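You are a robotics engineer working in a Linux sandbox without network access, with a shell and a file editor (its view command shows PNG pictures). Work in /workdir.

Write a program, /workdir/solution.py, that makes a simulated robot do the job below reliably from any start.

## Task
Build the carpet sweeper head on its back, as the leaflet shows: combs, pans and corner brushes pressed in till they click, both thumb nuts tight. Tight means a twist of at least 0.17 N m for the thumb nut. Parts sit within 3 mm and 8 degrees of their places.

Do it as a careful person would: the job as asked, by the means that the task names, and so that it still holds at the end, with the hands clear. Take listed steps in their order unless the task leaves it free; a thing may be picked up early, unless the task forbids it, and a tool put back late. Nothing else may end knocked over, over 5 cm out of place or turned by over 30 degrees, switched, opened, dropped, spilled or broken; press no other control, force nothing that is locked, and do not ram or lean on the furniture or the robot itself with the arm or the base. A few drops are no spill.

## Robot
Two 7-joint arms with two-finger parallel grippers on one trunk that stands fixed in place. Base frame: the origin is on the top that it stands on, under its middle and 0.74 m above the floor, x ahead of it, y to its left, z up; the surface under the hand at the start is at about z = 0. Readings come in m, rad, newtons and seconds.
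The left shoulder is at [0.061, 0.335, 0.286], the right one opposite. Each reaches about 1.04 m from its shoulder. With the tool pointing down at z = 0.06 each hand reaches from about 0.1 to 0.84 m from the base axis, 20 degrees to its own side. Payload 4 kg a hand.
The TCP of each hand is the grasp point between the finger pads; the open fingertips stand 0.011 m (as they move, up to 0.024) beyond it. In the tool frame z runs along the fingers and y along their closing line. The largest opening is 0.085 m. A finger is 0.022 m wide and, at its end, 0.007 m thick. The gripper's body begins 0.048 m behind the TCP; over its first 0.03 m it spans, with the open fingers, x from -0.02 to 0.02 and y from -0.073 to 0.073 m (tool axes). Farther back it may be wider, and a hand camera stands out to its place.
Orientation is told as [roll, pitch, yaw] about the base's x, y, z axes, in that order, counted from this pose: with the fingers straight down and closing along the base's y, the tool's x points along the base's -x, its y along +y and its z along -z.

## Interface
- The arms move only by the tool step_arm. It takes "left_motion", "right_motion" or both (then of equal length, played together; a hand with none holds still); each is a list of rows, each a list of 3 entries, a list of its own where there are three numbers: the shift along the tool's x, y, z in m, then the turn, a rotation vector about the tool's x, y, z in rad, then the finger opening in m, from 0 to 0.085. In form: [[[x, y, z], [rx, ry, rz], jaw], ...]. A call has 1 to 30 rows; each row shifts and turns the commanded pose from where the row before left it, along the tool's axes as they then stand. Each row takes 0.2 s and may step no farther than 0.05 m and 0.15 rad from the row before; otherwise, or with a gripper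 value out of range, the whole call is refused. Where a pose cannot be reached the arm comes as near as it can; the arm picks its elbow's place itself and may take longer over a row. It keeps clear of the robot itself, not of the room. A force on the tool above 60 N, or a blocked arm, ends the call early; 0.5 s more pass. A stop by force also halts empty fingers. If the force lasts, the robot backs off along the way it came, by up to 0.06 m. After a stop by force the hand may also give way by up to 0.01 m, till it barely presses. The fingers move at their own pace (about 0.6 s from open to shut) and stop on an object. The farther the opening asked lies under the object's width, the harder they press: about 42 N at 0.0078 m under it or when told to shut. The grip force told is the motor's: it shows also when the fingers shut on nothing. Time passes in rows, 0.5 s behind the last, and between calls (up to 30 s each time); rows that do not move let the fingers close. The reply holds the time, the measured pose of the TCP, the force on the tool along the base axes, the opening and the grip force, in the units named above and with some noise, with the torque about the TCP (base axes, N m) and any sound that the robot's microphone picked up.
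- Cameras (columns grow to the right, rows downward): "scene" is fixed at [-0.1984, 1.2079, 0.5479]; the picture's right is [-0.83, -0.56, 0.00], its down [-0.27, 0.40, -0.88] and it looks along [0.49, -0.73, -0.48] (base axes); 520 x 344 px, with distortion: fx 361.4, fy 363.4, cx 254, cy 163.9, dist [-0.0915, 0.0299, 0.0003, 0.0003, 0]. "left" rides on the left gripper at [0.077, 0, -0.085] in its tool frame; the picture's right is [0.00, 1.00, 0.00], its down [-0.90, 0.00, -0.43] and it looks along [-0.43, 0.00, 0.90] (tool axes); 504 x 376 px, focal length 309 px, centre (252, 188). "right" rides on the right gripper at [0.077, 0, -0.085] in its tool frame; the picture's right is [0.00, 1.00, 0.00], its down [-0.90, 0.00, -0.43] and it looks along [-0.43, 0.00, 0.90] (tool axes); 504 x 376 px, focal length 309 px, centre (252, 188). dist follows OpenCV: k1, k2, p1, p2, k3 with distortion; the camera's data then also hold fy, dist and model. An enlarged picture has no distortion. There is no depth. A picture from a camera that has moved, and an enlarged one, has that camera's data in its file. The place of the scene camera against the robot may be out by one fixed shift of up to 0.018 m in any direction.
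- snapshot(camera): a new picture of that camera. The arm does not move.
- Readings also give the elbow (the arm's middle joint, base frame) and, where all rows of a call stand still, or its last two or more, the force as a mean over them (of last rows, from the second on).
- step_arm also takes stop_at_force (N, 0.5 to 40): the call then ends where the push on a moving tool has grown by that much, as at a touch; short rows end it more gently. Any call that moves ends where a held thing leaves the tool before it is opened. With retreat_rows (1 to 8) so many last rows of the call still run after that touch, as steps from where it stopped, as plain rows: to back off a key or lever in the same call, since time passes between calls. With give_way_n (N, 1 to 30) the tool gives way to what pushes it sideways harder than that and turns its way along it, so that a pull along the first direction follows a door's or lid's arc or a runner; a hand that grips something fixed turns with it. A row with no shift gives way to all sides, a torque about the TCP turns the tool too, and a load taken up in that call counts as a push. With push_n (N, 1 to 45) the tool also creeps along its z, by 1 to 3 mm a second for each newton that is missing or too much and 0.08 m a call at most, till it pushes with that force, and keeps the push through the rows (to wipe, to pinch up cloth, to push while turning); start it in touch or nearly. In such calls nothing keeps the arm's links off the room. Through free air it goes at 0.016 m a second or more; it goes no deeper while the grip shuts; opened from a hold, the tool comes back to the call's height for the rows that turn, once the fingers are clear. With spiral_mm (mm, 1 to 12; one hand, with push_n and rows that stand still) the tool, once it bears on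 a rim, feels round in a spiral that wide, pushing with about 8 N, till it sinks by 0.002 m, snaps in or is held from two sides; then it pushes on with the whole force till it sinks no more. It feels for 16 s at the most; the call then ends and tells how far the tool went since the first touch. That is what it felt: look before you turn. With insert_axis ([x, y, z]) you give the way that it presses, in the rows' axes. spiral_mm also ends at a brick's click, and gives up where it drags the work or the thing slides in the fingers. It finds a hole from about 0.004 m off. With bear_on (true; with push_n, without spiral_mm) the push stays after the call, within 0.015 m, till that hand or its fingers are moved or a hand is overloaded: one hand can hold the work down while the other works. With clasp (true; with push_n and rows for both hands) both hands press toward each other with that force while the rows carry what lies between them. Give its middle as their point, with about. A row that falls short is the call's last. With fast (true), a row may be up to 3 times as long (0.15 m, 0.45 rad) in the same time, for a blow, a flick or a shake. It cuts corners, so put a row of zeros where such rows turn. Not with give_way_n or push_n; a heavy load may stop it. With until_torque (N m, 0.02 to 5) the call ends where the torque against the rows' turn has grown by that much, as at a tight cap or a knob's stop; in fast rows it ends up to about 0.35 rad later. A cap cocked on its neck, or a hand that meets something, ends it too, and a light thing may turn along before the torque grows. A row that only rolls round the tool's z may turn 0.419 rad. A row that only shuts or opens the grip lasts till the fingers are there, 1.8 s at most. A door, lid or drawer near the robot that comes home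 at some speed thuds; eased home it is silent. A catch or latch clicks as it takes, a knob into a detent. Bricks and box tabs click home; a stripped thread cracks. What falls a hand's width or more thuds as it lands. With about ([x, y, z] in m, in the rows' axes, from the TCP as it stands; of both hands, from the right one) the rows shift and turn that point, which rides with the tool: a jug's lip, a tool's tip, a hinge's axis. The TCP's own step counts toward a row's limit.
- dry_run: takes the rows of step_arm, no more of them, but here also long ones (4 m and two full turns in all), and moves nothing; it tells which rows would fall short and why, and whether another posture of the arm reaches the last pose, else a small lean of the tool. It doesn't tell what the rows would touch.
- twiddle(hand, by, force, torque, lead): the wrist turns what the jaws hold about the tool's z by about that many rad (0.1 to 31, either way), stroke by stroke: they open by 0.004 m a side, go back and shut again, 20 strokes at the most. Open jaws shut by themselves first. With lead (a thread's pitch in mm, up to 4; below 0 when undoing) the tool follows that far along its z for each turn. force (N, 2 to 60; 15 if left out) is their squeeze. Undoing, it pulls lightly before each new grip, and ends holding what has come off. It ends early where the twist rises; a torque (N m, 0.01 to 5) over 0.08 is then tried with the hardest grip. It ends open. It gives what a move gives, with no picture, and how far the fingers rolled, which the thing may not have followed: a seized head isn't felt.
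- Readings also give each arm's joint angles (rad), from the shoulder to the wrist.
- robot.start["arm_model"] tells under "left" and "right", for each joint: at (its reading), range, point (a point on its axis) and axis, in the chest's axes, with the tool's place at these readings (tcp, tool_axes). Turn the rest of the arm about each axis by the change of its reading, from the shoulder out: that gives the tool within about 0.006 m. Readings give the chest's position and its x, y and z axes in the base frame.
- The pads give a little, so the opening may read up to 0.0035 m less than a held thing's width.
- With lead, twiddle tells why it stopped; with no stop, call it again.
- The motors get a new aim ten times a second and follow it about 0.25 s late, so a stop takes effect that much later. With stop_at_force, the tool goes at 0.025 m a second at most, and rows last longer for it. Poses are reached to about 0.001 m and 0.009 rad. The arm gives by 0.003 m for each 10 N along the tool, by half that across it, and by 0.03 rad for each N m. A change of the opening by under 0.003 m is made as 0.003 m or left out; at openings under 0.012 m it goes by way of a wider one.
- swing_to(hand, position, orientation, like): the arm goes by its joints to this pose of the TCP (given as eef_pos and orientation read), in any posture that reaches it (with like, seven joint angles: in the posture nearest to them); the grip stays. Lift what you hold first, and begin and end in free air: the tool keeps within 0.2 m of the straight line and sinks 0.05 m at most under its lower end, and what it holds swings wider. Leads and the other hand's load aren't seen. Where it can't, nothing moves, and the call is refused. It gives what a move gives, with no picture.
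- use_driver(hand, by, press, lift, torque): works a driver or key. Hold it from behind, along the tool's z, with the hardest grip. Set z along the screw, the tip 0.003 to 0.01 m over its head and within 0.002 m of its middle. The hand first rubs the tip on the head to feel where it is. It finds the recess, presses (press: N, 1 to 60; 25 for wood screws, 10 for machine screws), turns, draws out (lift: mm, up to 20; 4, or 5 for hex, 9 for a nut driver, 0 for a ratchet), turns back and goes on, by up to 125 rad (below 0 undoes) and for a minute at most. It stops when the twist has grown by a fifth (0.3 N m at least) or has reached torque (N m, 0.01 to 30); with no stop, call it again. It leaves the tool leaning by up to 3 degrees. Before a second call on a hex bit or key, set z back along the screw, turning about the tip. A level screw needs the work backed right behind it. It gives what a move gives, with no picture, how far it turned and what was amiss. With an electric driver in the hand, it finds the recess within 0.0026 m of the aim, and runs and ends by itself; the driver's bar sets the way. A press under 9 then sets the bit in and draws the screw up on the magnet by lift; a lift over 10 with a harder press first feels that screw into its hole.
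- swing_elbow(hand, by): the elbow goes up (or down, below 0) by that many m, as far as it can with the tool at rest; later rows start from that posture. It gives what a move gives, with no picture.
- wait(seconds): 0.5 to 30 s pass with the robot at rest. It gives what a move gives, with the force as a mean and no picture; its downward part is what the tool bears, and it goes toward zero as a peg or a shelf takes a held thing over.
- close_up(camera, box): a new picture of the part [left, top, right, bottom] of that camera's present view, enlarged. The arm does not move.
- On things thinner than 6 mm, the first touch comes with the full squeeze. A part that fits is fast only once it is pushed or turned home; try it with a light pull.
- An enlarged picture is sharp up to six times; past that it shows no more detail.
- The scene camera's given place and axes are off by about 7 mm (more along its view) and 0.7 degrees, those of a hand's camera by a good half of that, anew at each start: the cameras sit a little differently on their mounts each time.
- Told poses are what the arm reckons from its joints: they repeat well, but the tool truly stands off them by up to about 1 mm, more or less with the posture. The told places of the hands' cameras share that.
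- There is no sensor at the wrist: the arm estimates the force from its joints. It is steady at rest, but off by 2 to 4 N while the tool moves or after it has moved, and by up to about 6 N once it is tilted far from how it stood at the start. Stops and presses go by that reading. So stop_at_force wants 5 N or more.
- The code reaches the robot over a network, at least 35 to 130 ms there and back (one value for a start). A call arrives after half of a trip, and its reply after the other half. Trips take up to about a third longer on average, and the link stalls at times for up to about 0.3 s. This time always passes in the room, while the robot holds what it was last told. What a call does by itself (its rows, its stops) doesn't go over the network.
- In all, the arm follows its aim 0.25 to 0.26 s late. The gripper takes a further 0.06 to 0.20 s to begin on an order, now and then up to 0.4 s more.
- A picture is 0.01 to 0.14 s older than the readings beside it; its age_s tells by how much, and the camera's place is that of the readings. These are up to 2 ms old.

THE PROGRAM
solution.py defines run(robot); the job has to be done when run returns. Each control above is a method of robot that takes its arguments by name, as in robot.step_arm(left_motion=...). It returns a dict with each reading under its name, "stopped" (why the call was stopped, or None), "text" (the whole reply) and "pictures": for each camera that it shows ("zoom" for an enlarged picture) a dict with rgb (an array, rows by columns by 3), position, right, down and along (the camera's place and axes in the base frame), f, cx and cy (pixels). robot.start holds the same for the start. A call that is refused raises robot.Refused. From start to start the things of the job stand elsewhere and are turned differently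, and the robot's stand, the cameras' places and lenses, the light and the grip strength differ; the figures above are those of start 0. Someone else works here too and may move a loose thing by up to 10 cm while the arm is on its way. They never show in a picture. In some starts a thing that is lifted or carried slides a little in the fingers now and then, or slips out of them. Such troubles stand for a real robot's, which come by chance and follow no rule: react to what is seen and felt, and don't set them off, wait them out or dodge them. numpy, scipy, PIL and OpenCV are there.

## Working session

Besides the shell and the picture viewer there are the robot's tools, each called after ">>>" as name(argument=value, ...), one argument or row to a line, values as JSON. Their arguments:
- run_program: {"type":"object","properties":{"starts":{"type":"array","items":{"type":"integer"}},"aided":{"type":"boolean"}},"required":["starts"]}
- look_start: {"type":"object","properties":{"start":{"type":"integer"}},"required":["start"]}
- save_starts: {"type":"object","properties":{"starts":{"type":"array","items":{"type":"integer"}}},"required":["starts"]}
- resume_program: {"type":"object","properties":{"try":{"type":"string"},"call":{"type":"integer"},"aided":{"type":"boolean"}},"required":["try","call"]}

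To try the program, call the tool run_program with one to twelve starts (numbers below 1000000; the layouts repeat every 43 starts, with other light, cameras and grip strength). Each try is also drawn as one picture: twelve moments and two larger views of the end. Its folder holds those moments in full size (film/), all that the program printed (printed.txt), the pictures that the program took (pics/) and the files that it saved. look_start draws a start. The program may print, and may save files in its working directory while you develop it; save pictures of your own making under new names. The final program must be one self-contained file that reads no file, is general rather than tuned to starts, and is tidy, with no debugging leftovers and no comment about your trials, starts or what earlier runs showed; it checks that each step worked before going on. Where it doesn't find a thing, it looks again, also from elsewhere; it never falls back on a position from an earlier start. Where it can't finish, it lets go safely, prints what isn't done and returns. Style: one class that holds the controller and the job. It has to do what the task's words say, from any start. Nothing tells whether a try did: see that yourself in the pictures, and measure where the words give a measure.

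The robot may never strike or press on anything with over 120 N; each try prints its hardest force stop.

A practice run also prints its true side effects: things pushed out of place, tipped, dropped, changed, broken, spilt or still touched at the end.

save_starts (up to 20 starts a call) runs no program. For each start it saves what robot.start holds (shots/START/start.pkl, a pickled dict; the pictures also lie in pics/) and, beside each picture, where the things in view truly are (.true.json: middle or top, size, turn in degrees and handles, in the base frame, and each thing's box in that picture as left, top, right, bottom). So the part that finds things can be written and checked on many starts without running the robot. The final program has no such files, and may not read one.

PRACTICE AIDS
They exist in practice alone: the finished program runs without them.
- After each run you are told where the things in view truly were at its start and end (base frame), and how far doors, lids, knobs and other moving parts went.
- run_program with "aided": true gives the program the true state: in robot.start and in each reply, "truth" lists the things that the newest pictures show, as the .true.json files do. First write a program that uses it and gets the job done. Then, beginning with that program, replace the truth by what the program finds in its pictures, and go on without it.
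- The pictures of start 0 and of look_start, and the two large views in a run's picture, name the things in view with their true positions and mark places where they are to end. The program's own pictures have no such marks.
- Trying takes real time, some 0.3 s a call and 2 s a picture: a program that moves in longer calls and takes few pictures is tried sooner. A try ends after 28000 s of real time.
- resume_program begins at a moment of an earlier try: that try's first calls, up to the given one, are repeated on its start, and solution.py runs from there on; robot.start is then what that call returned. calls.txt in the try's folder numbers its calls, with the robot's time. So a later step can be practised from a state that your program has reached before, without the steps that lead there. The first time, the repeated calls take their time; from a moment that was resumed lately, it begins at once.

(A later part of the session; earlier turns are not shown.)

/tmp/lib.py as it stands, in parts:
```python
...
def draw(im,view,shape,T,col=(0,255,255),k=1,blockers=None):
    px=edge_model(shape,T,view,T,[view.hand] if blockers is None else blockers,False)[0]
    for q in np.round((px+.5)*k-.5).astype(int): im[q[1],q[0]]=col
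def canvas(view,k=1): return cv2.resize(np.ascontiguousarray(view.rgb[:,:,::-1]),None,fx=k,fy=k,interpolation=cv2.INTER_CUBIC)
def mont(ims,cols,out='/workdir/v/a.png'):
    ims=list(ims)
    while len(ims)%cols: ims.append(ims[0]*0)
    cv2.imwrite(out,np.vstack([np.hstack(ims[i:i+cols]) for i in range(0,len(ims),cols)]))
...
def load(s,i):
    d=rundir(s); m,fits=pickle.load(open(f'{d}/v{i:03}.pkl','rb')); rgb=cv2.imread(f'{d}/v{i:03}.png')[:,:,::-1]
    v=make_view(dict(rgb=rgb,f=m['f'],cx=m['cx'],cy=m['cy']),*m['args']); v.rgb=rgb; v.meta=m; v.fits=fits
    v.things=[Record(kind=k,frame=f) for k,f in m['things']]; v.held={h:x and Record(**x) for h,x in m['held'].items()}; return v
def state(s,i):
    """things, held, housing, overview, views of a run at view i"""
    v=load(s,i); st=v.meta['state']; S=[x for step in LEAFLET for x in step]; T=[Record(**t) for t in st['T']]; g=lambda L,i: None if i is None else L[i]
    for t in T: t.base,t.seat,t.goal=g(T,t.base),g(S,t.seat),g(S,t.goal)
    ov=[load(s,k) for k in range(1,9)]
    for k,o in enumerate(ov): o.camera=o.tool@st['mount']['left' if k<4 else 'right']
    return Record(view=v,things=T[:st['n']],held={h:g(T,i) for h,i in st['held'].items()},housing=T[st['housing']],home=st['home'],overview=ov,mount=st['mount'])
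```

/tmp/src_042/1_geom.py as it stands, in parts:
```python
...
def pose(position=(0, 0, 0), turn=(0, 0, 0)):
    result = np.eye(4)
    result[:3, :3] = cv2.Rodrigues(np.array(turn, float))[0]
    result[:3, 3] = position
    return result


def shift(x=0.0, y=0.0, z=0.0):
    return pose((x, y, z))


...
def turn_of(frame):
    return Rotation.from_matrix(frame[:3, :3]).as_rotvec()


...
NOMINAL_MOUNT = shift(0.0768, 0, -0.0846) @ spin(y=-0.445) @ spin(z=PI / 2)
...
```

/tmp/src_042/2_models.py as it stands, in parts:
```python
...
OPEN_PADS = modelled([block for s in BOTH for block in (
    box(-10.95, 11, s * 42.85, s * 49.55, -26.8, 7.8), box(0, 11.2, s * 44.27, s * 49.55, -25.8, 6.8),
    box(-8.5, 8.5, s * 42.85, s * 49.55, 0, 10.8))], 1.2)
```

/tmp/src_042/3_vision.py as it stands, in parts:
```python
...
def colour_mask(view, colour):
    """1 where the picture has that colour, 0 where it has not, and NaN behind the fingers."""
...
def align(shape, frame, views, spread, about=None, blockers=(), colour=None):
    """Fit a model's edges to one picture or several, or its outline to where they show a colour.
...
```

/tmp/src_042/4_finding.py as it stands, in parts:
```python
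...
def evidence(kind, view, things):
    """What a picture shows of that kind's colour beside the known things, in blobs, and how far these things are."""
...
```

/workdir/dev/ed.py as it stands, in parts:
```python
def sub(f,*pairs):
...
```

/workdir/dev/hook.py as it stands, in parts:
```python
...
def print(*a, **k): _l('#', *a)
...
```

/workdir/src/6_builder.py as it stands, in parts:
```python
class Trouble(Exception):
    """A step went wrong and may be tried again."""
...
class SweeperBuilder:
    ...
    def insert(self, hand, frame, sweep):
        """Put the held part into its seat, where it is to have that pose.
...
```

```bash
cd /workdir; cat dev/hook.py dev/lib.py dev/x_log.py dev/show.py dev/brief.py; ls dev; head -c 3000 runs/043_start96/log.txt
```

```text
# ================= dev hook
import sys as _sys, pickle as _pk, time as _tm, traceback as _tb, io as _io
_log = open('log.txt', 'w'); _out = _sys.stdout; _print = print; _N = [0, 0]; _B = [None]
np.set_printoptions(precision=2, suppress=True, linewidth=220)
def _l(*a): _print(*a, file=_log, flush=True)
def print(*a, **k): _l('#', *a)
def _who():
    f = _sys._getframe(2); n = []
    while f and f.f_code.co_name not in ('run', '_run'): n.append(f.f_code.co_name); f = f.f_back
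    return '/'.join([x for x in n[::-1] if x not in ('call', 'move', 'go', 'ask', 'persist', 'fill_a_seat', 'fetch', 'deliver', 'look', 'look_from', 'fit_edges', 'measure', '<genexpr>')][-3:])
class _Robot:
    def __init__(s, r): s._r = r; s.start = r.start; s.Refused = r.Refused
    def __getattr__(s, name):
        def f(**k):
            t0 = _tm.time(); r = getattr(s._r, name)(**k); _N[0] += 1
            if 'time' in r and 'left_eef_pos' in r:
                h = k.get('hand') or ('left' if 'left_motion' in k else 'right')
                extra = [x for x in r['text'].split('\n') if not x.startswith(('left', 'right', 'chest', 'time', 'truth')) and x]
                known = ('eef_pos', 'orientation', 'ft_force', 'mean force', 'torque', 'opening', 'grip_force', 'joint angles', 'elbow', "z of")
                extra += [x for x in r['text'].split('\n') if x.startswith(('left', 'right')) and not x.split(':')[0].endswith(known)]
                _l(f"c{_N[0]} t{r['time']:.0f} {h[0]} {_who()} n{len(k.get(h + '_motion', []))}", np.round(np.array(r[h + '_eef_pos']) * 1e3, 1), 'F', r.get(h + '_mean force', r[h + '_ft_force']),
                   f"o{r[h + '_opening'] * 1e3:.1f} g{r[h + '_grip_force']:.0f}", ' | '.join(extra)[:330])
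            elif name == 'dry_run' and 'fall short' in r['text']: _l(f'c{_N[0]} dry', _who(), r['text'][:260])
            s.truth = r.get('truth')
            return r
        return f
def _state(b):
    S = [s for step in LEAFLET for s in step]; T = b.things + [x for x in b.held.values() if x]; ix = lambda L, x: None if x is None else [i for i, y in enumerate(L) if y is x][0]
    if b.housing is None or not any(t is b.housing for t in T): return None
    return dict(T=[dict(vars(t), base=ix(T, t.base), seat=ix(S, t.seat), goal=ix(S, getattr(t, 'goal', None))) for t in T], n=len(b.things), held={h: ix(T, x) for h, x in b.held.items()},
                jaw=dict(b.jaw), mount=dict(b.mount), home=b.home, housing=ix(T, b.housing))
_lower = SweeperBuilder.lower
def _lw(b, hand, seated):
    r = _lower(b, hand, seated); print('   lower', b.held[hand].kind, r, np.round((b.tool(hand) - seated)[:3, 3] * 1e3, 1)); return r
SweeperBuilder.lower = _lw
_mv = make_view
def make_view(picture, *a):
    v = _mv(picture, *a); v.rgb = picture['rgb']; _N[1] += 1; v.id = _N[1]; v.fits = []; b = _B[0]; _flush()
    v.meta = dict(who=_who(), call=_N[0], args=a, f=picture['f'], cx=picture['cx'], cy=picture['cy'], truth=getattr(b.robot, 'truth', None),
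                  things=[(t.kind, t.frame.copy()) for t in b.things], held={h: x and dict(kind=x.kind, tool_part=x.tool_part, width=x.width) for h, x in b.held.items()},
                  state=_state(b))
    _B[1:] = [v]; _l(f'c{_N[0]} view {v.id}', v.meta['who']); return v
def _flush():
    for v in _B[1:]:
        cv2.imwrite(f'v{v.id:03}.png', v.rgb[:, :, ::-1]); _pk.dump((v.meta, v.fits), open(f'v{v.id:03}.pkl', 'wb'))
_al = align
def align(shape, frame, views, spread, about=None, blockers=(), mask=None):
    f, q = _al(shape, frame, views, spread, about, blockers, mask); w = _who(); view = views[0]
    if not any(x in w for x in ('fit_blob', 'sightings', 'refined', 'strays')):
        kind = ([k for k, s in SHAPES.items() if s is shape] + ['?'])[0]; A = pose(frame[:3, 3]) if about is None else about; d = inv(A) @ f @ inv(frame) @ A
        _l(f"   fit {kind}{'' if mask is None or kind == 'brush' else ' mask'} q{q:.2f}", np.round(d[:3, 3] * 1e3, 1), np.round(np.degrees(turn_of(d)), 1))
        if (mask is None or kind == 'brush') and kind != '?': view.fits.append((kind, f, q, edge_model(shape, f, view, f, [view.hand, *blockers], False)[0].astype(np.float32)))
    return f, q
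def run(robot):
    b = _B[0] = SweeperBuilder(_Robot(robot)); t0 = _tm.time()
    try:
        if '_dev' in globals(): _dev(b)
        else: b.run()
    except Exception: _l(_tb.format_exc()); _print(_tb.format_exc()[-400:])
    _flush(); _l('END', round(_tm.time() - t0), 'cpu', round(_tm.process_time()))
    _print(''.join([x for x in open('log.txt') if x.startswith('#') and not x.startswith('#   ')][-6:])[-420:], 'real', round(_tm.time() - t0))
import glob,pickle,time,sys,os
for _f in sorted(glob.glob('/workdir/src/[0-9]*.py')): exec(compile(open(_f).read(),_f,'exec')) if _f[13]<'6' else None
np.set_printoptions(precision=2,suppress=True,linewidth=200)
def oldview(f,mount=NOMINAL_MOUNT):
    p,tr=pickle.load(open(f,'rb')); T=np.eye(4); T[:3,3],T[:3,:3]=p['tool']
    v=make_view(p,T,mount,0.085); v.truth=tr; v.rgb=p['rgb']; return v
def draw(im,view,shape,T,col=(0,255,255),k=1,blockers=None):
    px=edge_model(shape,T,view,T,[view.hand] if blockers is None else blockers,False)[0]
    for q in np.round((px+.5)*k-.5).astype(int): im[q[1],q[0]]=col
def canvas(view,k=1): return cv2.resize(np.ascontiguousarray(view.rgb[:,:,::-1]),None,fx=k,fy=k,interpolation=cv2.INTER_CUBIC)
def mont(ims,cols,out='/workdir/v/a.png'):
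    ims=list(ims)
    while len(ims)%cols: ims.append(ims[0]*0)
    cv2.imwrite(out,np.vstack([np.hstack(ims[i:i+cols]) for i in range(0,len(ims),cols)]))
def calview(s,h,i):
    v=oldview(f'/workdir/runs/007_start{s}/s_{h}{i}.pkl'); T0=v.tool; v.camera=NOMINAL_MOUNT
    T,q=align(OPEN_PADS,np.eye(4),v,[.004]*3+[.007]*3,about=NOMINAL_MOUNT,blockers=[]); v.camera=T0@inv(T)@NOMINAL_MOUNT; return v
def rundir(s): return sorted(glob.glob(f'/workdir/runs/*_start{s}'))[-1] if '_' not in str(s) else f'/workdir/runs/{s}'
def load(s,i):
    d=rundir(s); m,fits=pickle.load(open(f'{d}/v{i:03}.pkl','rb')); rgb=cv2.imread(f'{d}/v{i:03}.png')[:,:,::-1]
    v=make_view(dict(rgb=rgb,f=m['f'],cx=m['cx'],cy=m['cy']),*m['args']); v.rgb=rgb; v.meta=m; v.fits=fits
    v.things=[Record(kind=k,frame=f) for k,f in m['things']]; v.held={h:x and Record(**x) for h,x in m['held'].items()}; return v
def state(s,i):
    """things, held, housing, overview, views of a run at view i"""
    v=load(s,i); st=v.meta['state']; S=[x for step in LEAFLET for x in step]; T=[Record(**t) for t in st['T']]; g=lambda L,i: None if i is None else L[i]
    for t in T: t.base,t.seat,t.goal=g(T,t.base),g(S,t.seat),g(S,t.goal)
    ov=[load(s,k) for k in range(1,9)]
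    for k,o in enumerate(ov): o.camera=o.tool@st['mount']['left' if k<4 else 'right']
    return Record(view=v,things=T[:st['n']],held={h:g(T,i) for h,i in st['held'].items()},housing=T[st['housing']],home=st['home'],overview=ov,mount=st['mount'])
# dev: log the searches against the truth (aided run)
_NAME={'comb':'brush comb','pan':'dust pan','guard':'wheel guard','nut':'thumb nut','brush':'corner brush','wheel':'sweeper wheel','roller':'brush roller','housing':'sweeper housing','rack':'rack','cradle':'cradle'}
_TR=[]
_look=SweeperBuilder.look
def _lk(b,hand):
    v=_look(b,hand); _TR.append(b.robot.truth or []); return v
SweeperBuilder.look=_lk
def _mid(t): return apply(t.frame,(BULKS[t.kind].low+BULKS[t.kind].high)/2)
def _true(b,thing,since):
    known=[_mid(t) for t in b.placed(thing) if t.kind==thing.kind]
    c=[t for L in _TR[since:] for t in L if t['name']==_NAME[thing.kind] and all(norm(np.array(t['centre'])-k)>.012 for k in known)]
    return min(c,key=lambda t:norm(np.array(t['centre'])-_mid(thing)),default=None)
_ex=SweeperBuilder.examine
def _exa(b,kind,point):
    o=_ex(b,kind,point); print('   EXAM',kind,'views',_N[1]-2,np.round(point*1e3),'->',np.round(_mid(o)*1e3),f'q{o.quality:.2f}'); return o
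SweeperBuilder.examine=_exa
_fa=SweeperBuilder.find_again
def _find(b,thing):
    n=len(_TR); v0=_N[1]+1; ok=False
    try: _fa(b,thing); ok=True
    finally:
        t=_true(b,thing,n)
        print('FOUND' if ok else 'NOTFOUND',thing.kind,f'v{v0}-{_N[1]}','prop' if thing.propped else thing.base.kind if thing.base else 'table','zrow',np.round(thing.frame[2,:3],2),
              t and (np.round((_mid(thing)-t['centre'])*1e3).tolist(),t['centre'][2],t.get('tilt')))
SweeperBuilder.find_again=_find
import sys,pickle,cv2,numpy as np,glob
# show.py run cols scale ids...
d=glob.glob(f'/workdir/runs/*{sys.argv[1]}')[-1] if not sys.argv[1][0].isdigit() or '_' in sys.argv[1] else sorted(glob.glob(f'/workdir/runs/*_start{sys.argv[1]}'))[-1]
cols=int(sys.argv[2]);k=float(sys.argv[3]);ims=[]
for a in sys.argv[4:]:
  r=a.rstrip('r').split('-')
  for i in range(int(r[0]),int(r[-1])+1):
    im=cv2.resize(cv2.imread(f'{d}/v{i:03}.png'),None,fx=k,fy=k,interpolation=cv2.INTER_CUBIC if k>1 else cv2.INTER_AREA); m,fits=pickle.load(open(f'{d}/v{i:03}.pkl','rb'))
    if not a.endswith('r'):
      for kind,f,q,px in fits:
        for p in np.round((px+.5)*k-.5).astype(int): im[p[1],p[0]]=(255,255,0) if kind in('housing','rack','cradle') else (255,0,255) if kind in('comb','nut') else (0,255,255)
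    cv2.putText(im,f"{i} {m['who']} "+' '.join(f'{x[0]}{x[2]:.2f}' for x in fits),(2,10),0,.4,(255,255,255),1); ims.append(im)
while len(ims)%cols: ims.append(ims[0]*0)
cv2.imwrite('/workdir/v/a.png',np.vstack([np.hstack(ims[i:i+cols]) for i in range(0,len(ims),cols)]))
import sys,re,glob
d=sorted(glob.glob(f'/workdir/runs/*_start{sys.argv[1]}'))[-1] if '_' not in sys.argv[1] else '/workdir/runs/'+sys.argv[1]
a=int(sys.argv[2]) if len(sys.argv)>2 else 0; b=int(sys.argv[3]) if len(sys.argv)>3 else 10**6; c=0
for l in open(d+'/log.txt'):
    m=re.match(r'c(\d+)',l); c=int(m[1]) if m else c
    if not a<=c<=b: continue
    l=l.rstrip().replace("the force on the tool changed by as much as was asked; the commanded pose now lies on the row's line, as far along as the tool got","TOUCH").replace('stopped in row','row').replace(' (left hand)','').replace(' (right hand)','').replace('; the commanded pose is now the measured one','')
    l=re.sub(r' +',' ',l)
    if len(sys.argv)>4 and not re.search(sys.argv[4],l): continue
    print(l[:400] if m or l[:1]=='#' else f'  {l[:200]}')
brief.py
build.py
crop.py
ed.py
hook.py
layouts.py
lib.py
lint.py
mont.py
multi.py
nuts.py
restore.py
resume.py
shares.py
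show.py
slim.sh
strokes.py
t_basin.py
t_brush.py
t_chain.py
t_exam.py
t_find.py
t_green.py
t_hem.py
t_mask.py
t_plan.py
t_plan2.py
t_stay.py
t_survey.py
topdown.py
tr.sh
trs.py
tru.py
x_drop.py
x_log.py
x_map.py
x_nut.py
c1 t1 r survey/unfold n2 [ 439.3 -275.3  380.2] F [-1.1, 0.5, 0.1] o85.2 g0 
c2 t9 r survey/unfold n0 [ 184.8 -706.8  420.4] F [-1.3, 0.6, 0.3] o85.2 g0 
c3 t10 l survey/unfold n1 [408.3 139.1 380.5] F [0.3, 0.2, -0.3] o85.2 g0 
c4 t18 l survey/unfold n0 [185.  706.9 420.6] F [1.4, -0.4, -0.3] o85.2 g0 
c6 t19 l survey/travel n3 [185.2 706.9 420.5] F [1.3, -0.4, -0.3] o85.2 g0 
c7 view 1 survey/_lk
c9 t22 l survey/travel n14 [423.9 492.2 420.1] F [0.2, 0.5, 0.1] o85.2 g0 
c10 view 2 survey/_lk
c12 t26 l survey/travel n14 [421.6 167.9 422. ] F [0.2, 0.6, 0.0] o85.2 g0 
c13 view 3 survey/_lk
c15 t29 l survey/travel n14 [185.3 -46.4 421.2] F [0.2, 1.4, -0.2] o85.2 g0 
c16 view 4 survey/_lk
   fit ? q0.46 [-6.4  0.2  4.4] [0.1 0.  0. ]
c18 t36 l survey/park/travel n30 [266.8 668.  417.9] F [1.0, 0.4, -0.6] o85.2 g0 
c19 t38 l survey/park/travel n4 [183.4 708.1 416.8] F [1.4, 0.2, 0.1] o85.2 g0 
c21 t39 r survey/travel n3 [ 185.2 -706.7  420.4] F [-1.2, 0.7, -0.2] o85.2 g0 
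c22 view 5 survey/_lk
c24 t42 r survey/travel n14 [ 422.2 -491.1  419.5] F [-0.6, -0.1, 0.1] o85.2 g0 
c25 view 6 survey/_lk
c27 t46 r survey/travel n14 [ 422.4 -167.9  422.1] F [-0.3, 0.1, 0.4] o85.2 g0 
c28 view 7 survey/_lk
c30 t49 r survey/travel n14 [185.   46.2 419.5] F [-0.7, 0.2, -0.1] o85.2 g0 
c31 view 8 survey/_lk
   fit ? q0.84 [-2.4  0.4 -1.6] [-0.2 -0.1 -0.5]
c33 t86 r take/park/travel n30 [ 271.5 -666.9  420.1] F [-0.8, 0.9, -0.8] o85.2 g0 
c34 t88 r take/park/travel n4 [ 188.1 -707.1  419.8] F [-1.1, 1.1, 0.8] o85.2 g0 
c36 t94 l take/travel n30 [482.3 281.9 385.3] F [-0.3, 1.2, -0.5] o85.2 g0 
c37 t97 l take/travel n12 [453.8 227.5 149.3] F [0.3, -0.8, -1.2] o85.2 g0 
c38 view 9 take/_lk
   fit comb mask q0.80 [-0.1 -1.9  0.4] [0.  0.  0.3]
   fit comb q0.89 [0.  0.7 0. ] [-0.  0.  0.]
   fit comb mask q0.80 [-0.1 -1.9  0.4] [-0.   0.   0.4]
   fit comb q0.87 [0.  0.7 0. ] [-0.  0.  0.]
c40 t99 l take/stand_off n5 [452.  235.2  79.3] F [-0.1, -0.57, -0.96] o12.8 g0 
c41 view 10 take/_lk
   fit comb mask q0.73 [-0.  -0.3  0.6] [-0.   0.1 -0.3]
   fit comb q0.92 [0.2 0.5 0.2] [-0.   0.   0.3]
   fit comb mask q0.72 [-0.  -0.3  0.6] [-0.   0.1 -0.3]
   fit comb q0.92 [0.2 0.5 0.2] [-0.   0.   0.3]
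c42 t102 l take/grip/feel n9 [450.3 241.4  39.2] F [0.0, -0.3, -0.6] o12.8 g0 
c43 t104 l grip/shut/set_jaw n2 [450.9 241.3  39.5] F [-0.08, -0.43, -1.09] o3.2 g44 
c44 view 11 take/grip/_lk
   fit comb q0.89 [ 0.5 -0.3 -0. ] [-0.2  0.1 -0.3]
   fit comb q0.94 [ 0.2 -0.3 -7.1] [-0.3  1.4 -0.3]
c45 t106 l  n4 [451.3 241.8  69.8] F [-0.1, 0.4, -1.9] o3.2 g44 
c47 t108 l insert/take_aim/travel n10 [337.  126.8 191.5] F [1.1, 1.1, -1.1] o3.2 g44 
c48 view 12 insert/take_aim/_lk
   fit ? q0.95 [0.1 0.  0. ] [-0.  -0.1  0. ]
   fit housing mask q0.60 [ 1.1 -1.6  1. ] [0.2 0.1 0.6]
   fit housing q0.59 [-3.5  1.1  0.1] [ 0.  -0.  -0.4]
   fit housing mask q0.24 [-6.2 -1.1  0.1] [ 0.   0.  -0.1]
   fit housing q0.60 [3.6 0.6 0.3] [0.  0.  0.4]
c49 t112 l insert/take_aim n8 [334.3 16
```

```bash
cd /workdir; cat > dev/t_cal.py <<'E'
exec(open('/workdir/dev/lib.py').read())
ims=[]
for r in sys.argv[1:]:
  for k in (1,5):
    vs=[load(r,i) for i in range(k,k+4)]
    f=Record(**vars(vs[0])); f.image=np.mean([v.image for v in vs],axis=0); f.camera=NOMINAL_MOUNT; f.hand=OPEN_PADS,shift(z=-1)
    e,q=align(OPEN_PADS,np.eye(4),[f],[.004]*3+[.007]*3,NOMINAL_MOUNT)
    d=inv(NOMINAL_MOUNT)@e@NOMINAL_MOUNT
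    print(r,k,round(q,2),d[:3,3]*1e3,np.degrees(turn_of(d)),f.f)
    f.rgb=np.uint8(np.clip(f.image*1.5,0,255)); im=canvas(f,2); draw(im,f,OPEN_PADS,e,k=2); ims.append(im[380:])
mont(ims,1)
E
OMP_NUM_THREADS=1 python3 dev/t_cal.py 043_start96; grep -h -A1 -E "view (4|8) " runs/*/log.txt | grep fit; ls shots | head -30; ls shots | wc -l; du -sh shots runs
```

```text
043_start96 1 0.46 [-6.43  0.15  4.44] [0.1  0.02 0.01] 308.6
043_start96 5 0.84 [-2.38  0.42 -1.63] [-0.21 -0.12 -0.53] 308.6
   fit ? q0.88 [-3.5 -4.2 -3.8] [-0.1 -0.   0. ]
   fit ? q0.84 [-2.8  0.9  4.1] [0.1 0.  0.3]
   fit ? q0.82 [ 3.8 -0.4 10.1] [ 0.1 -0.1 -0.2]
   fit ? q0.85 [-4.4 -4.8  0.2] [-0.2  0.   0.3]
   fit ? q0.91 [ 1.7 -1.  -6.8] [-0.2 -0.2 -0.1]
   fit ? q0.90 [-4.  -1.7 -5.3] [ 0.  -0.  -0.4]
   fit ? q0.83 [ 0.5 -0.7  7.3] [-0.  -0.2 -0.3]
   fit ? q0.92 [0.3 2.7 2.1] [-0.2  0.1 -0.1]
   fit ? q0.46 [-6.4  0.2  4.4] [0.1 0.  0. ]
   fit ? q0.84 [-2.4  0.4 -1.6] [-0.2 -0.1 -0.5]
0
1
2
3
4
9.7M	shots
960M	runs
```

View /workdir/v/a.png

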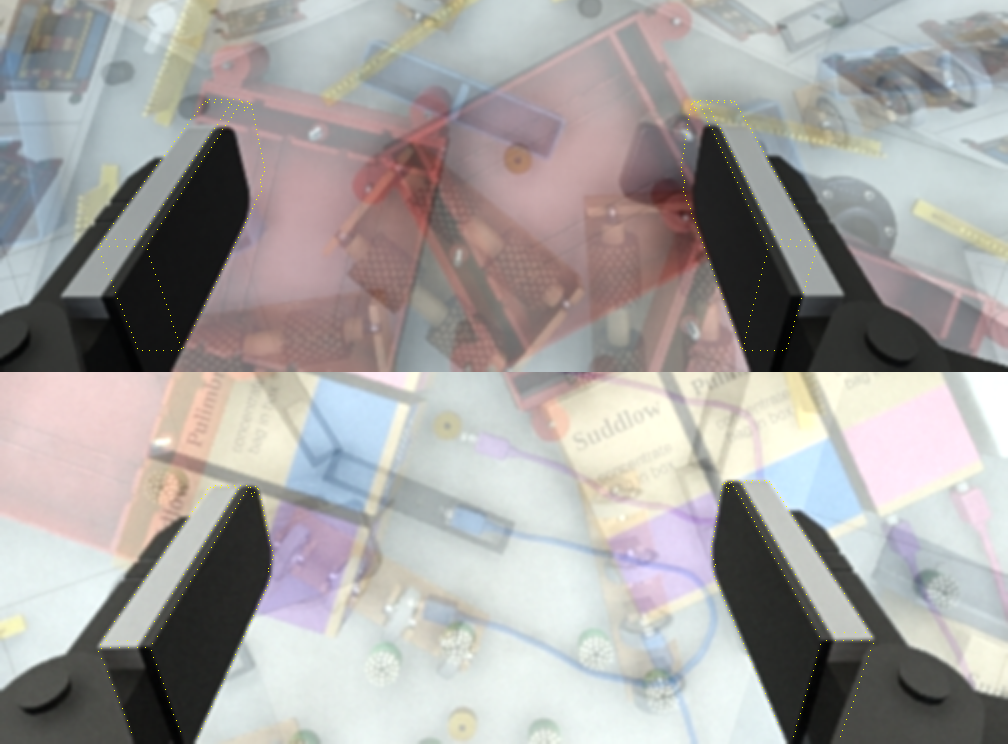

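```bash
cd /workdir; cat > dev/t_cal.py <<'E'
exec(open('/workdir/dev/lib.py').read())
rng=np.random.default_rng(0); SP=[.004]*3+[.007]*3
def multi(f,N):
    fits=[align(OPEN_PADS,shift(z=z),[f],SP,N) for z in (0,-.007,.007,-.014,.014)]
    return max(fits,key=lambda x:x[1]),[round(x[1],2) for x in fits]
for r in sys.argv[1:]:
  for k in (1,5):
    vs=[load(r,i) for i in range(k,k+4)]
    f=Record(**vars(vs[0])); f.image=np.mean([v.image for v in vs],axis=0); f.camera=NOMINAL_MOUNT; f.hand=OPEN_PADS,shift(z=-1)
    t=time.time(); (e,q),qs=multi(f,NOMINAL_MOUNT); M=inv(e)@NOMINAL_MOUNT
    d=inv(NOMINAL_MOUNT)@e@NOMINAL_MOUNT
    print(r,k,round(q,2),d[:3,3]*1e3,np.degrees(turn_of(d)),qs,round(time.time()-t,1))
    out=[]
    for n in range(12):
        N=M@pose(rng.normal(size=3)*(.004,.004,.006),rng.normal(size=3)*.004); f.camera=N
        e0,q0=align(OPEN_PADS,np.eye(4),[f],SP,N)
        (e,q),qs=multi(f,N); out.append((round(norm((inv(M)@inv(e0)@N)[:3,3])*1e3,1),round(norm((inv(M)@inv(e)@N)[:3,3])*1e3,1),round(q,2)))
    print('   ',out)
E
OMP_NUM_THREADS=1 python3 dev/t_cal.py 043_start96 043_start106 043_start118 043_start119 043_start120 | sed 's/np.float64//g'
```

```text
043_start96 1 0.85 [-6.91  3.51 -2.66] [ 0.09  0.13 -0.21] [(0.46), (0.84), (0.38), (0.85), (0.19)] 0.2
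    [((0.4), (0.4), (0.84)), ((0.5), (0.6), (0.88)), ((9.1), (0.3), (0.86)), ((0.5), (0.5), (0.86)), ((0.5), (0.6), (0.88)), ((0.2), (0.2), (0.87)), ((0.5), (0.6), (0.86)), ((0.4), (0.4), (0.86)), ((0.5), (0.6), (0.87)), ((0.3), (0.3), (0.85)), ((6.8), (0.3), (0.85)), ((0.6), (0.6), (0.87))]
043_start96 5 0.86 [-2.35  0.32 -1.63] [-0.25 -0.13 -0.54] [(0.84), (0.86), (0.86), (0.47), (0.34)] 0.2
    [((0.3), (0.3), (0.88)), ((0.1), (0.2), (0.88)), ((0.4), (0.5), (0.88)), ((0.2), (0.2), (0.89)), ((0.2), (0.2), (0.89)), ((0.4), (0.4), (0.87)), ((0.2), (0.2), (0.87)), ((0.2), (0.3), (0.88)), ((0.2), (0.3), (0.89)), ((0.2), (0.2), (0.89)), ((0.3), (0.4), (0.88)), ((0.3), (0.3), (0.88))]
043_start106 1 0.89 [-3.53 -4.2  -3.79] [-0.07 -0.02  0.01] [(0.88), (0.89), (0.88), (0.83), (0.36)] 0.2
    [((7.4), (0.3), (0.89)), ((0.1), (0.1), (0.89)), ((0.2), (0.2), (0.9)), ((0.2), (0.2), (0.89)), ((0.2), (0.3), (0.89)), ((0.5), (0.5), (0.89)), ((0.1), (0.3), (0.88)), ((0.3), (0.2), (0.89)), ((0.5), (0.5), (0.89)), ((0.3), (0.3), (0.89)), ((0.3), (0.3), (0.89)), ((0.5), (0.3), (0.89))]
043_start106 5 0.87 [-2.77  0.76  4.16] [-0.05  0.02  0.35] [(0.84), (0.85), (0.83), (0.47), (0.87)] 0.2
    [((0.4), (0.6), (0.86)), ((0.3), (0.4), (0.85)), ((0.5), (0.5), (0.88)), ((0.4), (0.4), (0.87)), ((0.4), (0.4), (0.86)), ((0.3), (0.3), (0.89)), ((0.2), (0.2), (0.84)), ((0.1), (0.1), (0.85)), ((0.2), (0.2), (0.86)), ((0.5), (0.5), (0.87)), ((0.2), (0.2), (0.87)), ((9.8), (0.2), (0.88))]
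043_start118 1 0.82 [ 3.79 -0.44 10.12] [ 0.08 -0.13 -0.16] [(0.82), (0.47), (0.82), (0.38), (0.81)] 0.2
    [((0.2), (0.2), (0.82)), ((0.2), (0.2), (0.81)), ((0.6), (0.6), (0.81)), ((0.1), (0.2), (0.83)), ((0.1), (0.1), (0.82)), ((0.1), (0.1), (0.83)), ((0.1), (0.1), (0.82)), ((0.2), (0.2), (0.83)), ((0.4), (0.4), (0.83)), ((0.3), (0.3), (0.81)), ((0.4), (0.4), (0.83)), ((0.1), (0.1), (0.83))]
043_start118 5 0.85 [-4.4  -4.83  0.25] [-0.17  0.04  0.33] [(0.85), (0.84), (0.85), (0.47), (0.82)] 0.2
    [((0.2), (0.1), (0.85)), ((0.3), (0.2), (0.86)), ((0.1), (0.0), (0.84)), ((0.2), (0.3), (0.87)), ((0.1), (0.2), (0.86)), ((0.0), (0.1), (0.84)), ((0.3), (0.2), (0.83)), ((13.8), (0.4), (0.84)), ((0.4), (0.6), (0.87)), ((0.4), (0.5), (0.87)), ((0.5), (0.5), (0.86)), ((0.5), (0.6), (0.87))]
043_start119 1 0.92 [ 1.68 -0.96 -6.82] [-0.16 -0.23 -0.15] [(0.91), (0.91), (0.6), (0.92), (0.35)] 0.2
    [((0.4), (0.4), (0.93)), ((0.4), (0.4), (0.94)), ((6.3), (0.4), (0.93)), ((0.3), (0.3), (0.92)), ((0.5), (0.4), (0.94)), ((0.4), (0.4), (0.92)), ((5.9), (0.1), (0.91)), ((0.5), (0.4), (0.93)), ((0.3), (0.3), (0.92)), ((0.2), (0.3), (0.94)), ((0.2), (0.1), (0.93)), ((0.2), (0.3), (0.94))]
043_start119 5 0.9 [-4.01 -1.69 -5.34] [ 0.02 -0.01 -0.38] [(0.9), (0.89), (0.38), (0.89), (0.31)] 0.5
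    [((0.1), (0.1), (0.89)), ((0.1), (0.1), (0.89)), ((7.2), (0.2), (0.89)), ((0.2), (0.2), (0.9)), ((0.4), (0.4), (0.9)), ((0.2), (0.3), (0.9)), ((0.1), (0.1), (0.9)), ((0.1), (0.1), (0.9)), ((0.1), (0.1), (0.9)), ((0.4), (0.5), (0.9)), ((0.1), (0.1), (0.9)), ((0.5), (0.5), (0.89))]
043_start120 1 0.83 [ 0.52 -0.78  7.36] [-0.11 -0.23 -0.31] [(0.83), (0.44), (0.81), (0.46), (0.83)] 0.2
    [((0.5), (0.5), (0.83)), ((0.2), (0.1), (0.83)), ((0.3), (0.3), (0.83)), ((0.3), (0.5), (0.84)), ((0.4), (0.3), (0.83)), ((0.1), (0.1), (0.83)), ((0.3), (0.2), (0.83)), ((0.1), (0.2), (0.83)), ((0.5), (0.3), (0.83)), ((0.2), (0.2), (0.84)), ((0.2), (0.2), (0.84)), ((0.5), (0.5), (0.84))]
043_start120 5 0.92 [0.3  2.67 2.11] [-0.2   0.09 -0.12] [(0.92), (0.91), (0.91), (0.48), (0.48)] 0.2
    [((0.1), (0.1), (0.93)), ((0.3), (0.3), (0.94)), ((0.4), (0.3), (0.92)), ((0.3), (0.2), (0.93)), ((0.4), (0.2), (0.92)), ((0.1), (0.1), (0.93)), ((0.2), (0.2), (0.93)), ((0.4), (0.4), (0.92)), ((0.1), (0.1), (0.93)), ((0.1), (0.1), (0.93)), ((0.2), (0.2), (0.93)), ((0.1), (0.3), (0.92))]
```

```bash
cd /workdir; cat dev/ed.py; python3 - <<'E'
import sys; sys.path.insert(0,'dev')
from ed import sub
sub(6,'''        error, _ = align(OPEN_PADS, np.eye(4), [fingers], [0.004] * 3 + [0.007] * 3, NOMINAL_MOUNT)
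''','''        starts = [shift(x=x, z=z) for x in (0, -0.006, 0.006) for z in (0, -0.007, 0.007, -0.014, 0.014)]
        error, share = max((align(OPEN_PADS, start, [fingers], MOUNTED, NOMINAL_MOUNT) for start in starts),
                           key=lambda fit: np.nan_to_num(fit[1]))
        if not share > 0.5:
            raise Trouble(f"the {hand} camera does not show its fingers")
''')
sub(5,'''ON_BASE = (''','''MOUNTED = (0.004, 0.004, 0.004, 0.007, 0.007, 0.007)
ON_BASE = (''')
E
python3 dev/brief.py 043_start120 535 640 | cut -c1-200 | grep -v "travel n" | head -90; python3 dev/show.py 043_start120 3 0.8 94-102
```

```text
def sub(f,*pairs):
    import glob
    f=glob.glob(f'/workdir/src/{f}_*.py')[0] if isinstance(f,int) else f
    s=open(f).read()
    for a,b in zip(pairs[::2],pairs[1::2]):
        if isinstance(a,tuple):
            i=s.index(a[0]); j=s.index(a[1],i) if a[1] else len(s); s=s[:i]+b+s[j:]
        else:
            assert a in s,a; s=s.replace(a,b)
    open(f,'w').write(s)
c535 t831 l let_go/release/set_jaw n2 [284.2 603.4 69.1] F [0.56, -0.16, 1.14] o34.7 g0
c536 t833 l let_go/release/back_off n5 [283.7 602.9 113.9] F [0.9, 0.0, 0.7] o34.7 g0
c537 t834 l insert/confirm/back_off n3 [283.3 603. 173.5] F [1.1, -1.3, 1.1] o84.6 g0
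c538 view 93 insert/confirm/_lk
   fit housing mask q0.81 [-0.1 0.4 0.7] [0. 0. 0.]
   fit housing q0.87 [-0. -0.3 -0.2] [ 0. -0. 0.]
   fit housing mask q0.82 [-0.1 0.4 0.7] [0. 0. 0.]
   fit housing q0.87 [-0. -0.3 -0.2] [ 0. -0. 0.]
   fit guard q0.91 [ 0.7 -0.2 0.3] [-0. 0. 0.1]
c541 view 94 take/_lk
   fit guard mask q0.54 [-0.1 -0.1 0.4] [-0. 0. 0.]
   fit guard q0.97 [-0.4 -0.1 -0. ] [ 0. -0. 0.]
   fit guard mask q0.54 [-0.1 -0.1 0.4] [-0. 0. 0.]
   fit guard q0.97 [-0.4 -0.1 -0. ] [ 0. -0. 0.]
c543 t843 l take/stand_off n5 [364. 295.5 65.7] F [1.6, -0.93, 1.55] o35.1 g0
c544 view 95 take/_lk
   fit guard mask q0.46 [0.2 0.6 0.9] [-0. -0. 0.]
   fit guard q0.96 [-0.2 -0. -0.2] [ 0. -0. -0.]
   fit guard mask q0.47 [0.2 0.6 0.9] [-0. -0. 0.]
   fit guard q0.98 [-0.2 -0. -0.2] [ 0. -0. -0.]
c545 t846 l take/grip/feel n9 [358.6 295.4 26.2] F [2.7, -0.9, 1.9] o35.1 g0
c546 t847 l take/grip/settle n2 [358.3 296.2 26.4] F [0.8, -1.6, 1.1] o35.1 g0
c547 t848 l take/grip/settle n2 [359.3 296. 26.3] F [1.1, -2.1, 0.7] o35.1 g0
c548 t849 l take/grip/settle n2 [358.8 296.4 26.5] F [1.2, -1.9, 1.0] o35.1 g0
c549 t850 l take/grip/settle n2 [357.8 295.8 26.6] F [2.2, -1.1, 1.4] o35.1 g0
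c550 t851 l take/grip/settle n2 [358. 295.8 26.1] F [1.6, -1.3, 0.5] o35.1 g0
c551 t852 l take/grip/settle n2 [358.3 295.8 26.1] F [1.6, -0.8, 0.4] o35.1 g0
c552 t853 l grip/shut/set_jaw n2 [358.2 296.1 26.1] F [1.4, -0.72, 0.91] o28.9 g45
c553 view 96 take/grip/_lk
   fit guard q0.92 [-0.4 -0. -0.4] [0. 0. 0.]
   fit guard q0.94 [-0.4 0.3 -0.8] [0.9 0.1 0. ]
c554 t855 l n4 [358.4 296.2 56. ] F [1.5, -0.8, 0.1] o28.9 g45
# Trouble: the guard slipped out of the left hand.
c557 t860 l withdraw/set_jaw n2 [182.8 620.1 178. ] F [2.35, -1.35, 0.34] o12.9 g0
c558 t862 l withdraw n4 [184.4 626.3 223.2] F [1.3, 0.4, -0.1] o12.9 g0
c561 view 97 check_housing/look_at/_lk
   fit housing mask q0.94 [-0.3 -0.2 0.6] [ 0.1 -0.1 0.1]
   fit housing q0.88 [ 0.1 -0.3 -0.1] [ 0. 0. -0.1]
   fit housing mask q0.95 [-0.3 -0.2 0.5] [ 0.1 -0.1 0.1]
   fit housing q0.86 [ 0.2 -0.4 -0.1] [ 0. 0. -0.1]
c564 view 98 sweep/look_at/_lk
c567 view 99 examine/look_at/_lk
c570 view 100 examine/look_at/_lk
c574 view 101 examine/look_at/_lk
   fit housing mask q0.94 [ 0.2 -0.4 0.3] [ 0.1 -0.1 0. ]
   fit housing q0.87 [ 0.1 -0.2 -0.1] [-0. 0. -0.1]
# EXAM guard views 99 [183. 637. 25.] -> [187. 642. 4.] q-0.07
c577 view 102 examine/look_at/_lk
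c580 view 103 examine/look_at/_lk
c584 view 104 examine/look_at/_lk
   fit housing mask q0.81 [ 0.3 1.1 -1. ] [-0.2 -0.2 -0. ]
   fit housing q0.87 [ 0.3 -0.7 0.3] [ 0.1 0. -0. ]
# EXAM guard views 102 [ 81. 576. 25.] -> [ 85. 600. 51.] q0.26
c587 view 105 find_again/sweep/_lk
c590 view 106 examine/look_at/_lk
c593 view 107 examine/look_at/_lk
c597 view 108 examine/look_at/_lk
   fit housing mask q0.86 [-0.2 0.8 0.6] [-0. 0.1 -0.1]
   fit housing q0.84 [ 0.1 -0.4 0. ] [-0. -0. 0.2]
# EXAM guard views 106 [261. 544. 25.] -> [226. 558. 4.] q-0.10
c600 view 109 examine/look_at/_lk
c603 view 110 examine/look_at/_lk
c607 view 111 examine/look_at/_lk
   fit housing mask q0.92 [-0.5 0.3 1.1] [0.1 0.1 0.1]
   fit housing q0.87 [-0.1 -0.3 -0.3] [-0. 0. -0.]
# EXAM guard views 109 [183. 595. 25.] -> [173. 627. 48.] q-0.56
c611 view 112 find_again/sweep/_lk
c614 view 113 examine/look_at/_lk
c617 view 114 examine/look_at/_lk
c620 view 115 examine/look_at/_lk
   fit housing mask q0.92 [ 0.6 -0.7 -0.4] [-0. -0. 0.1]
   fit housing q0.81 [-0.4 0.2 -0.2] [-0. 0. -0.2]
# EXAM guard views 113 [315. 656. 25.] -> [281. 663. 4.] q-0.14
c623 view 116 examine/look_at/_lk
c626 view 117 examine/look_at/_lk
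c630 view 118 examine/look_at/_lk
   fit housing mask q0.85 [0.3 0.7 0.4] [ 0. 0.1 -0. ]
   fit housing q0.85 [-0.2 -0.1 -0.1] [ 0. -0. 0.]
# EXAM guard views 116 [246. 517. 25.] -> [248. 556. 4.] q-0.24
c636 view 119 find_again/sweep/_lk
```

View /workdir/v/a.png

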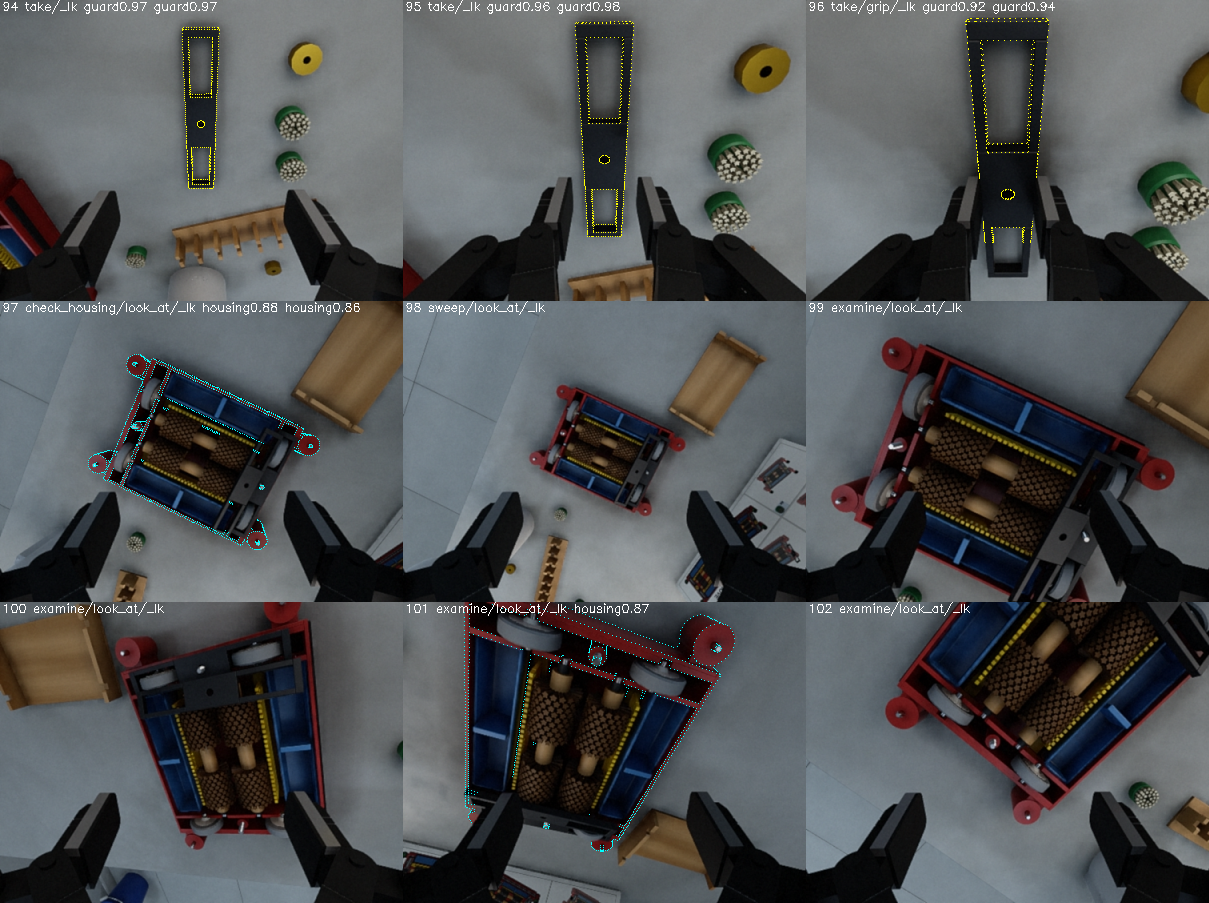

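```bash
cd /workdir; cat > /tmp/m.py <<'E'
exec(open('/workdir/dev/lib.py').read())
ims=[]
for i in (97,98,100,105):
    s=state('043_start120',i); v=s.view
    th=[t for t in s.things if not t.lost]
    m=colour_mask(v,'dark'); e=evidence('guard',v,th)
    g=lambda m: cv2.cvtColor(np.uint8(np.nan_to_num(m,nan=.4)*255),cv2.COLOR_GRAY2BGR)
    ims+=[np.uint8(np.clip(canvas(v)*1.8,0,255)),g(m),g(e.mask)]
mont(ims,3)
E
OMP_NUM_THREADS=1 python3 /tmp/m.py; cat dev/t_exam.py; cat dev/x_drop.py
```

```text
# t_exam.py kind RUNNO|run:view ... [-v] : identify() on the stored examine views against the truth
exec(open('/workdir/dev/lib.py').read())
import re
NAME={'comb':'brush comb','pan':'dust pan','guard':'wheel guard','nut':'thumb nut','brush':'corner brush','wheel':'sweeper wheel','roller':'brush roller'}
kind=sys.argv[1]; cases=[]; ims=[]
for a in sys.argv[2:]:
    if a=='-v': continue
    for d in sorted(glob.glob(f'/workdir/runs/{a.split(":")[0]}'+('' if ':' in a else '_*'))):
        seen=[]
        for l in open(d+'/log.txt'):
            if f'EXAM {kind} ' in l:
                i=int(l.split()[4]); p=np.array(re.findall(r'\[(.*?)\]',l)[0].split(),float)*MM
                if (':' in a and i==int(a.split(':')[1])) or (':' not in a and all(norm(p-q)>.015 for q in seen)): cases.append((os.path.basename(d),i,p)); seen.append(p)
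for run,i,p in cases[:40]:
    S=state(run,i+2); T=[t for t in S.things if not (t.lost or t.base and t.base.lost)]; V=[load(run,i+k) for k in range(3)]
    N=[new_thing(kind,f,b) for b in T if b.kind in BASES for k,f in contents(b.kind,b.frame) if k==kind]+[new_thing(kind,S.housing.frame@s.place,S.housing,s) if kind in LAID_IN else new_thing(kind,S.housing.frame@s.place@shift(z=.003),propped=True) for st in LEAFLET for s in st if s.kind==kind and not any(t.seat is s for t in T)]
    t0=time.time(); o=identify(kind,V,p,T,N); mid=apply(o.frame,(BULKS[kind].low+BULKS[kind].high)/2)
    tr=min([t for v in V for t in v.meta['truth'] or [] if t['name']==NAME[kind]],key=lambda t:norm(t['centre']-mid),default=None)
    print(run[4:],i,f'q{o.quality:.2f}','prop' if o.propped else o.base.kind if o.base else 'table','ax',f"{o.frame[2,0 if kind in('wheel','roller') else 2]:.2f}",tr and (np.round((mid-tr['centre'])*1e3).astype(int).tolist(),tr['centre'][2],tr.get('tilt')),f'{time.time()-t0:.0f}s',flush=True)
    for v in V:
        im=canvas(v,3); m=cv2.resize(np.uint8(evidence(kind,v,T).mask==1),None,fx=3,fy=3); im[cv2.morphologyEx(m,cv2.MORPH_GRADIENT,np.ones((2,2)))>0]=(255,0,255)
        draw(im,v,SHAPES[kind],o.frame,k=3,blockers=[v.hand]+bulks(T)); c=project(v,p)*3; h=3*(SHAPES[kind].radius*1.1+.015)*v.f/norm(v.camera[:3,3]-p); s=124/h
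        ims.append(cv2.warpAffine(cv2.dilate(im,np.ones((2,2))) if s<.7 else im,np.array([[s,0,124-s*c[0]],[0,s,124-s*c[1]]]),(248,248)))
if '-v' in sys.argv: mont(ims,6)
# dev: drop parts on purpose to practise the recovery (aided run; build with x_log.py). _RATES: kind -> chance; _LIFT: share of drops in the lift
_RATES=globals().get('_RATES',{}); _LIFT=globals().get('_LIFT',.6)
_dl=SweeperBuilder.deliver
def _deliver(b,hand):
    part=b.held[hand]
    if not getattr(part,'dropped',0):
        part.dropped=1
        if b.rng.random()<_RATES.get(part.kind,.5):
            b.park(OTHER[hand]); u=b.rng.random(); tool=b.tool(hand)
            fr=best_hold(hand,part.kind,b.housing.frame@part.goal.place,b.present_grip(hand),b.placed())[1]
            path=None if fr is None or u<_LIFT else b.clear_path(hand,b.aloft(hand,shift(z=.07)@fr@inv(part.tool_part)))
            if path is None:
                top=b.aloft(hand,tool); rows=b.rows(hand,[shift(z=b.rng.random()*(top[2,3]-tool[2,3]))@tool]); k=len(rows)-1; mode='lift'
            else:
                rows=b.rows(hand,path); k=int(b.rng.uniform(0,1)*len(rows)); rows=rows[:k+2]; mode=f'way{k}/{len(path)}'
            b.jaw[hand]=min(OPEN,max(.016,part.width+.012))
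            for r in rows[k:]: r[2]=b.jaw[hand]
            rows+=[[[0,0,0],[0,0,0],b.jaw[hand]]]*3; b.held[hand]=None
            for i in range(0,len(rows),30): b.call('step_arm',**{f'{hand}_motion':rows[i:i+30]})
            b.held[hand]=part; b.give_up_hold(hand,b.tool(hand)@part.tool_part); print('INJ',part.kind,mode,np.round(part.frame[:3,3]*1e3)); b.lose(part,'was dropped')
    return _dl(b,hand)
SweeperBuilder.deliver=_deliver
def _dev(b):
    b.rng=np.random.default_rng(int(abs(b.state['left_eef_pos'][0])*1e5)+globals().get('_SEED',0))
    if not b.persist(3,b.survey): return
    for step in [s for s in LEAFLET if s[0].kind in globals().get('_STEPS',SHAPES)]:
        while b.vacant(step):
            if not b.persist(7,b.fill_a_seat,step):
                print('GIVEUP',step[0].kind)
                part=[x for x in b.held.values() if x]
                for hand in HANDS: b.persist(3,b.put_down,hand)
                part=(part or sorted(b.loose(step[0].kind),key=lambda p:(not p.lost,not p.propped,not getattr(p,'dropped',0))))[0]
                part.seat=b.vacant(step)[0]; b.persist(2,b.withdraw)
                if b.housing.lost or step[0].kind=='guard': return
    for s in LEAFLET:
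        if s[0].kind not in globals().get('_STEPS',SHAPES): s.clear()
    b.survey=lambda:None; b.run()
```

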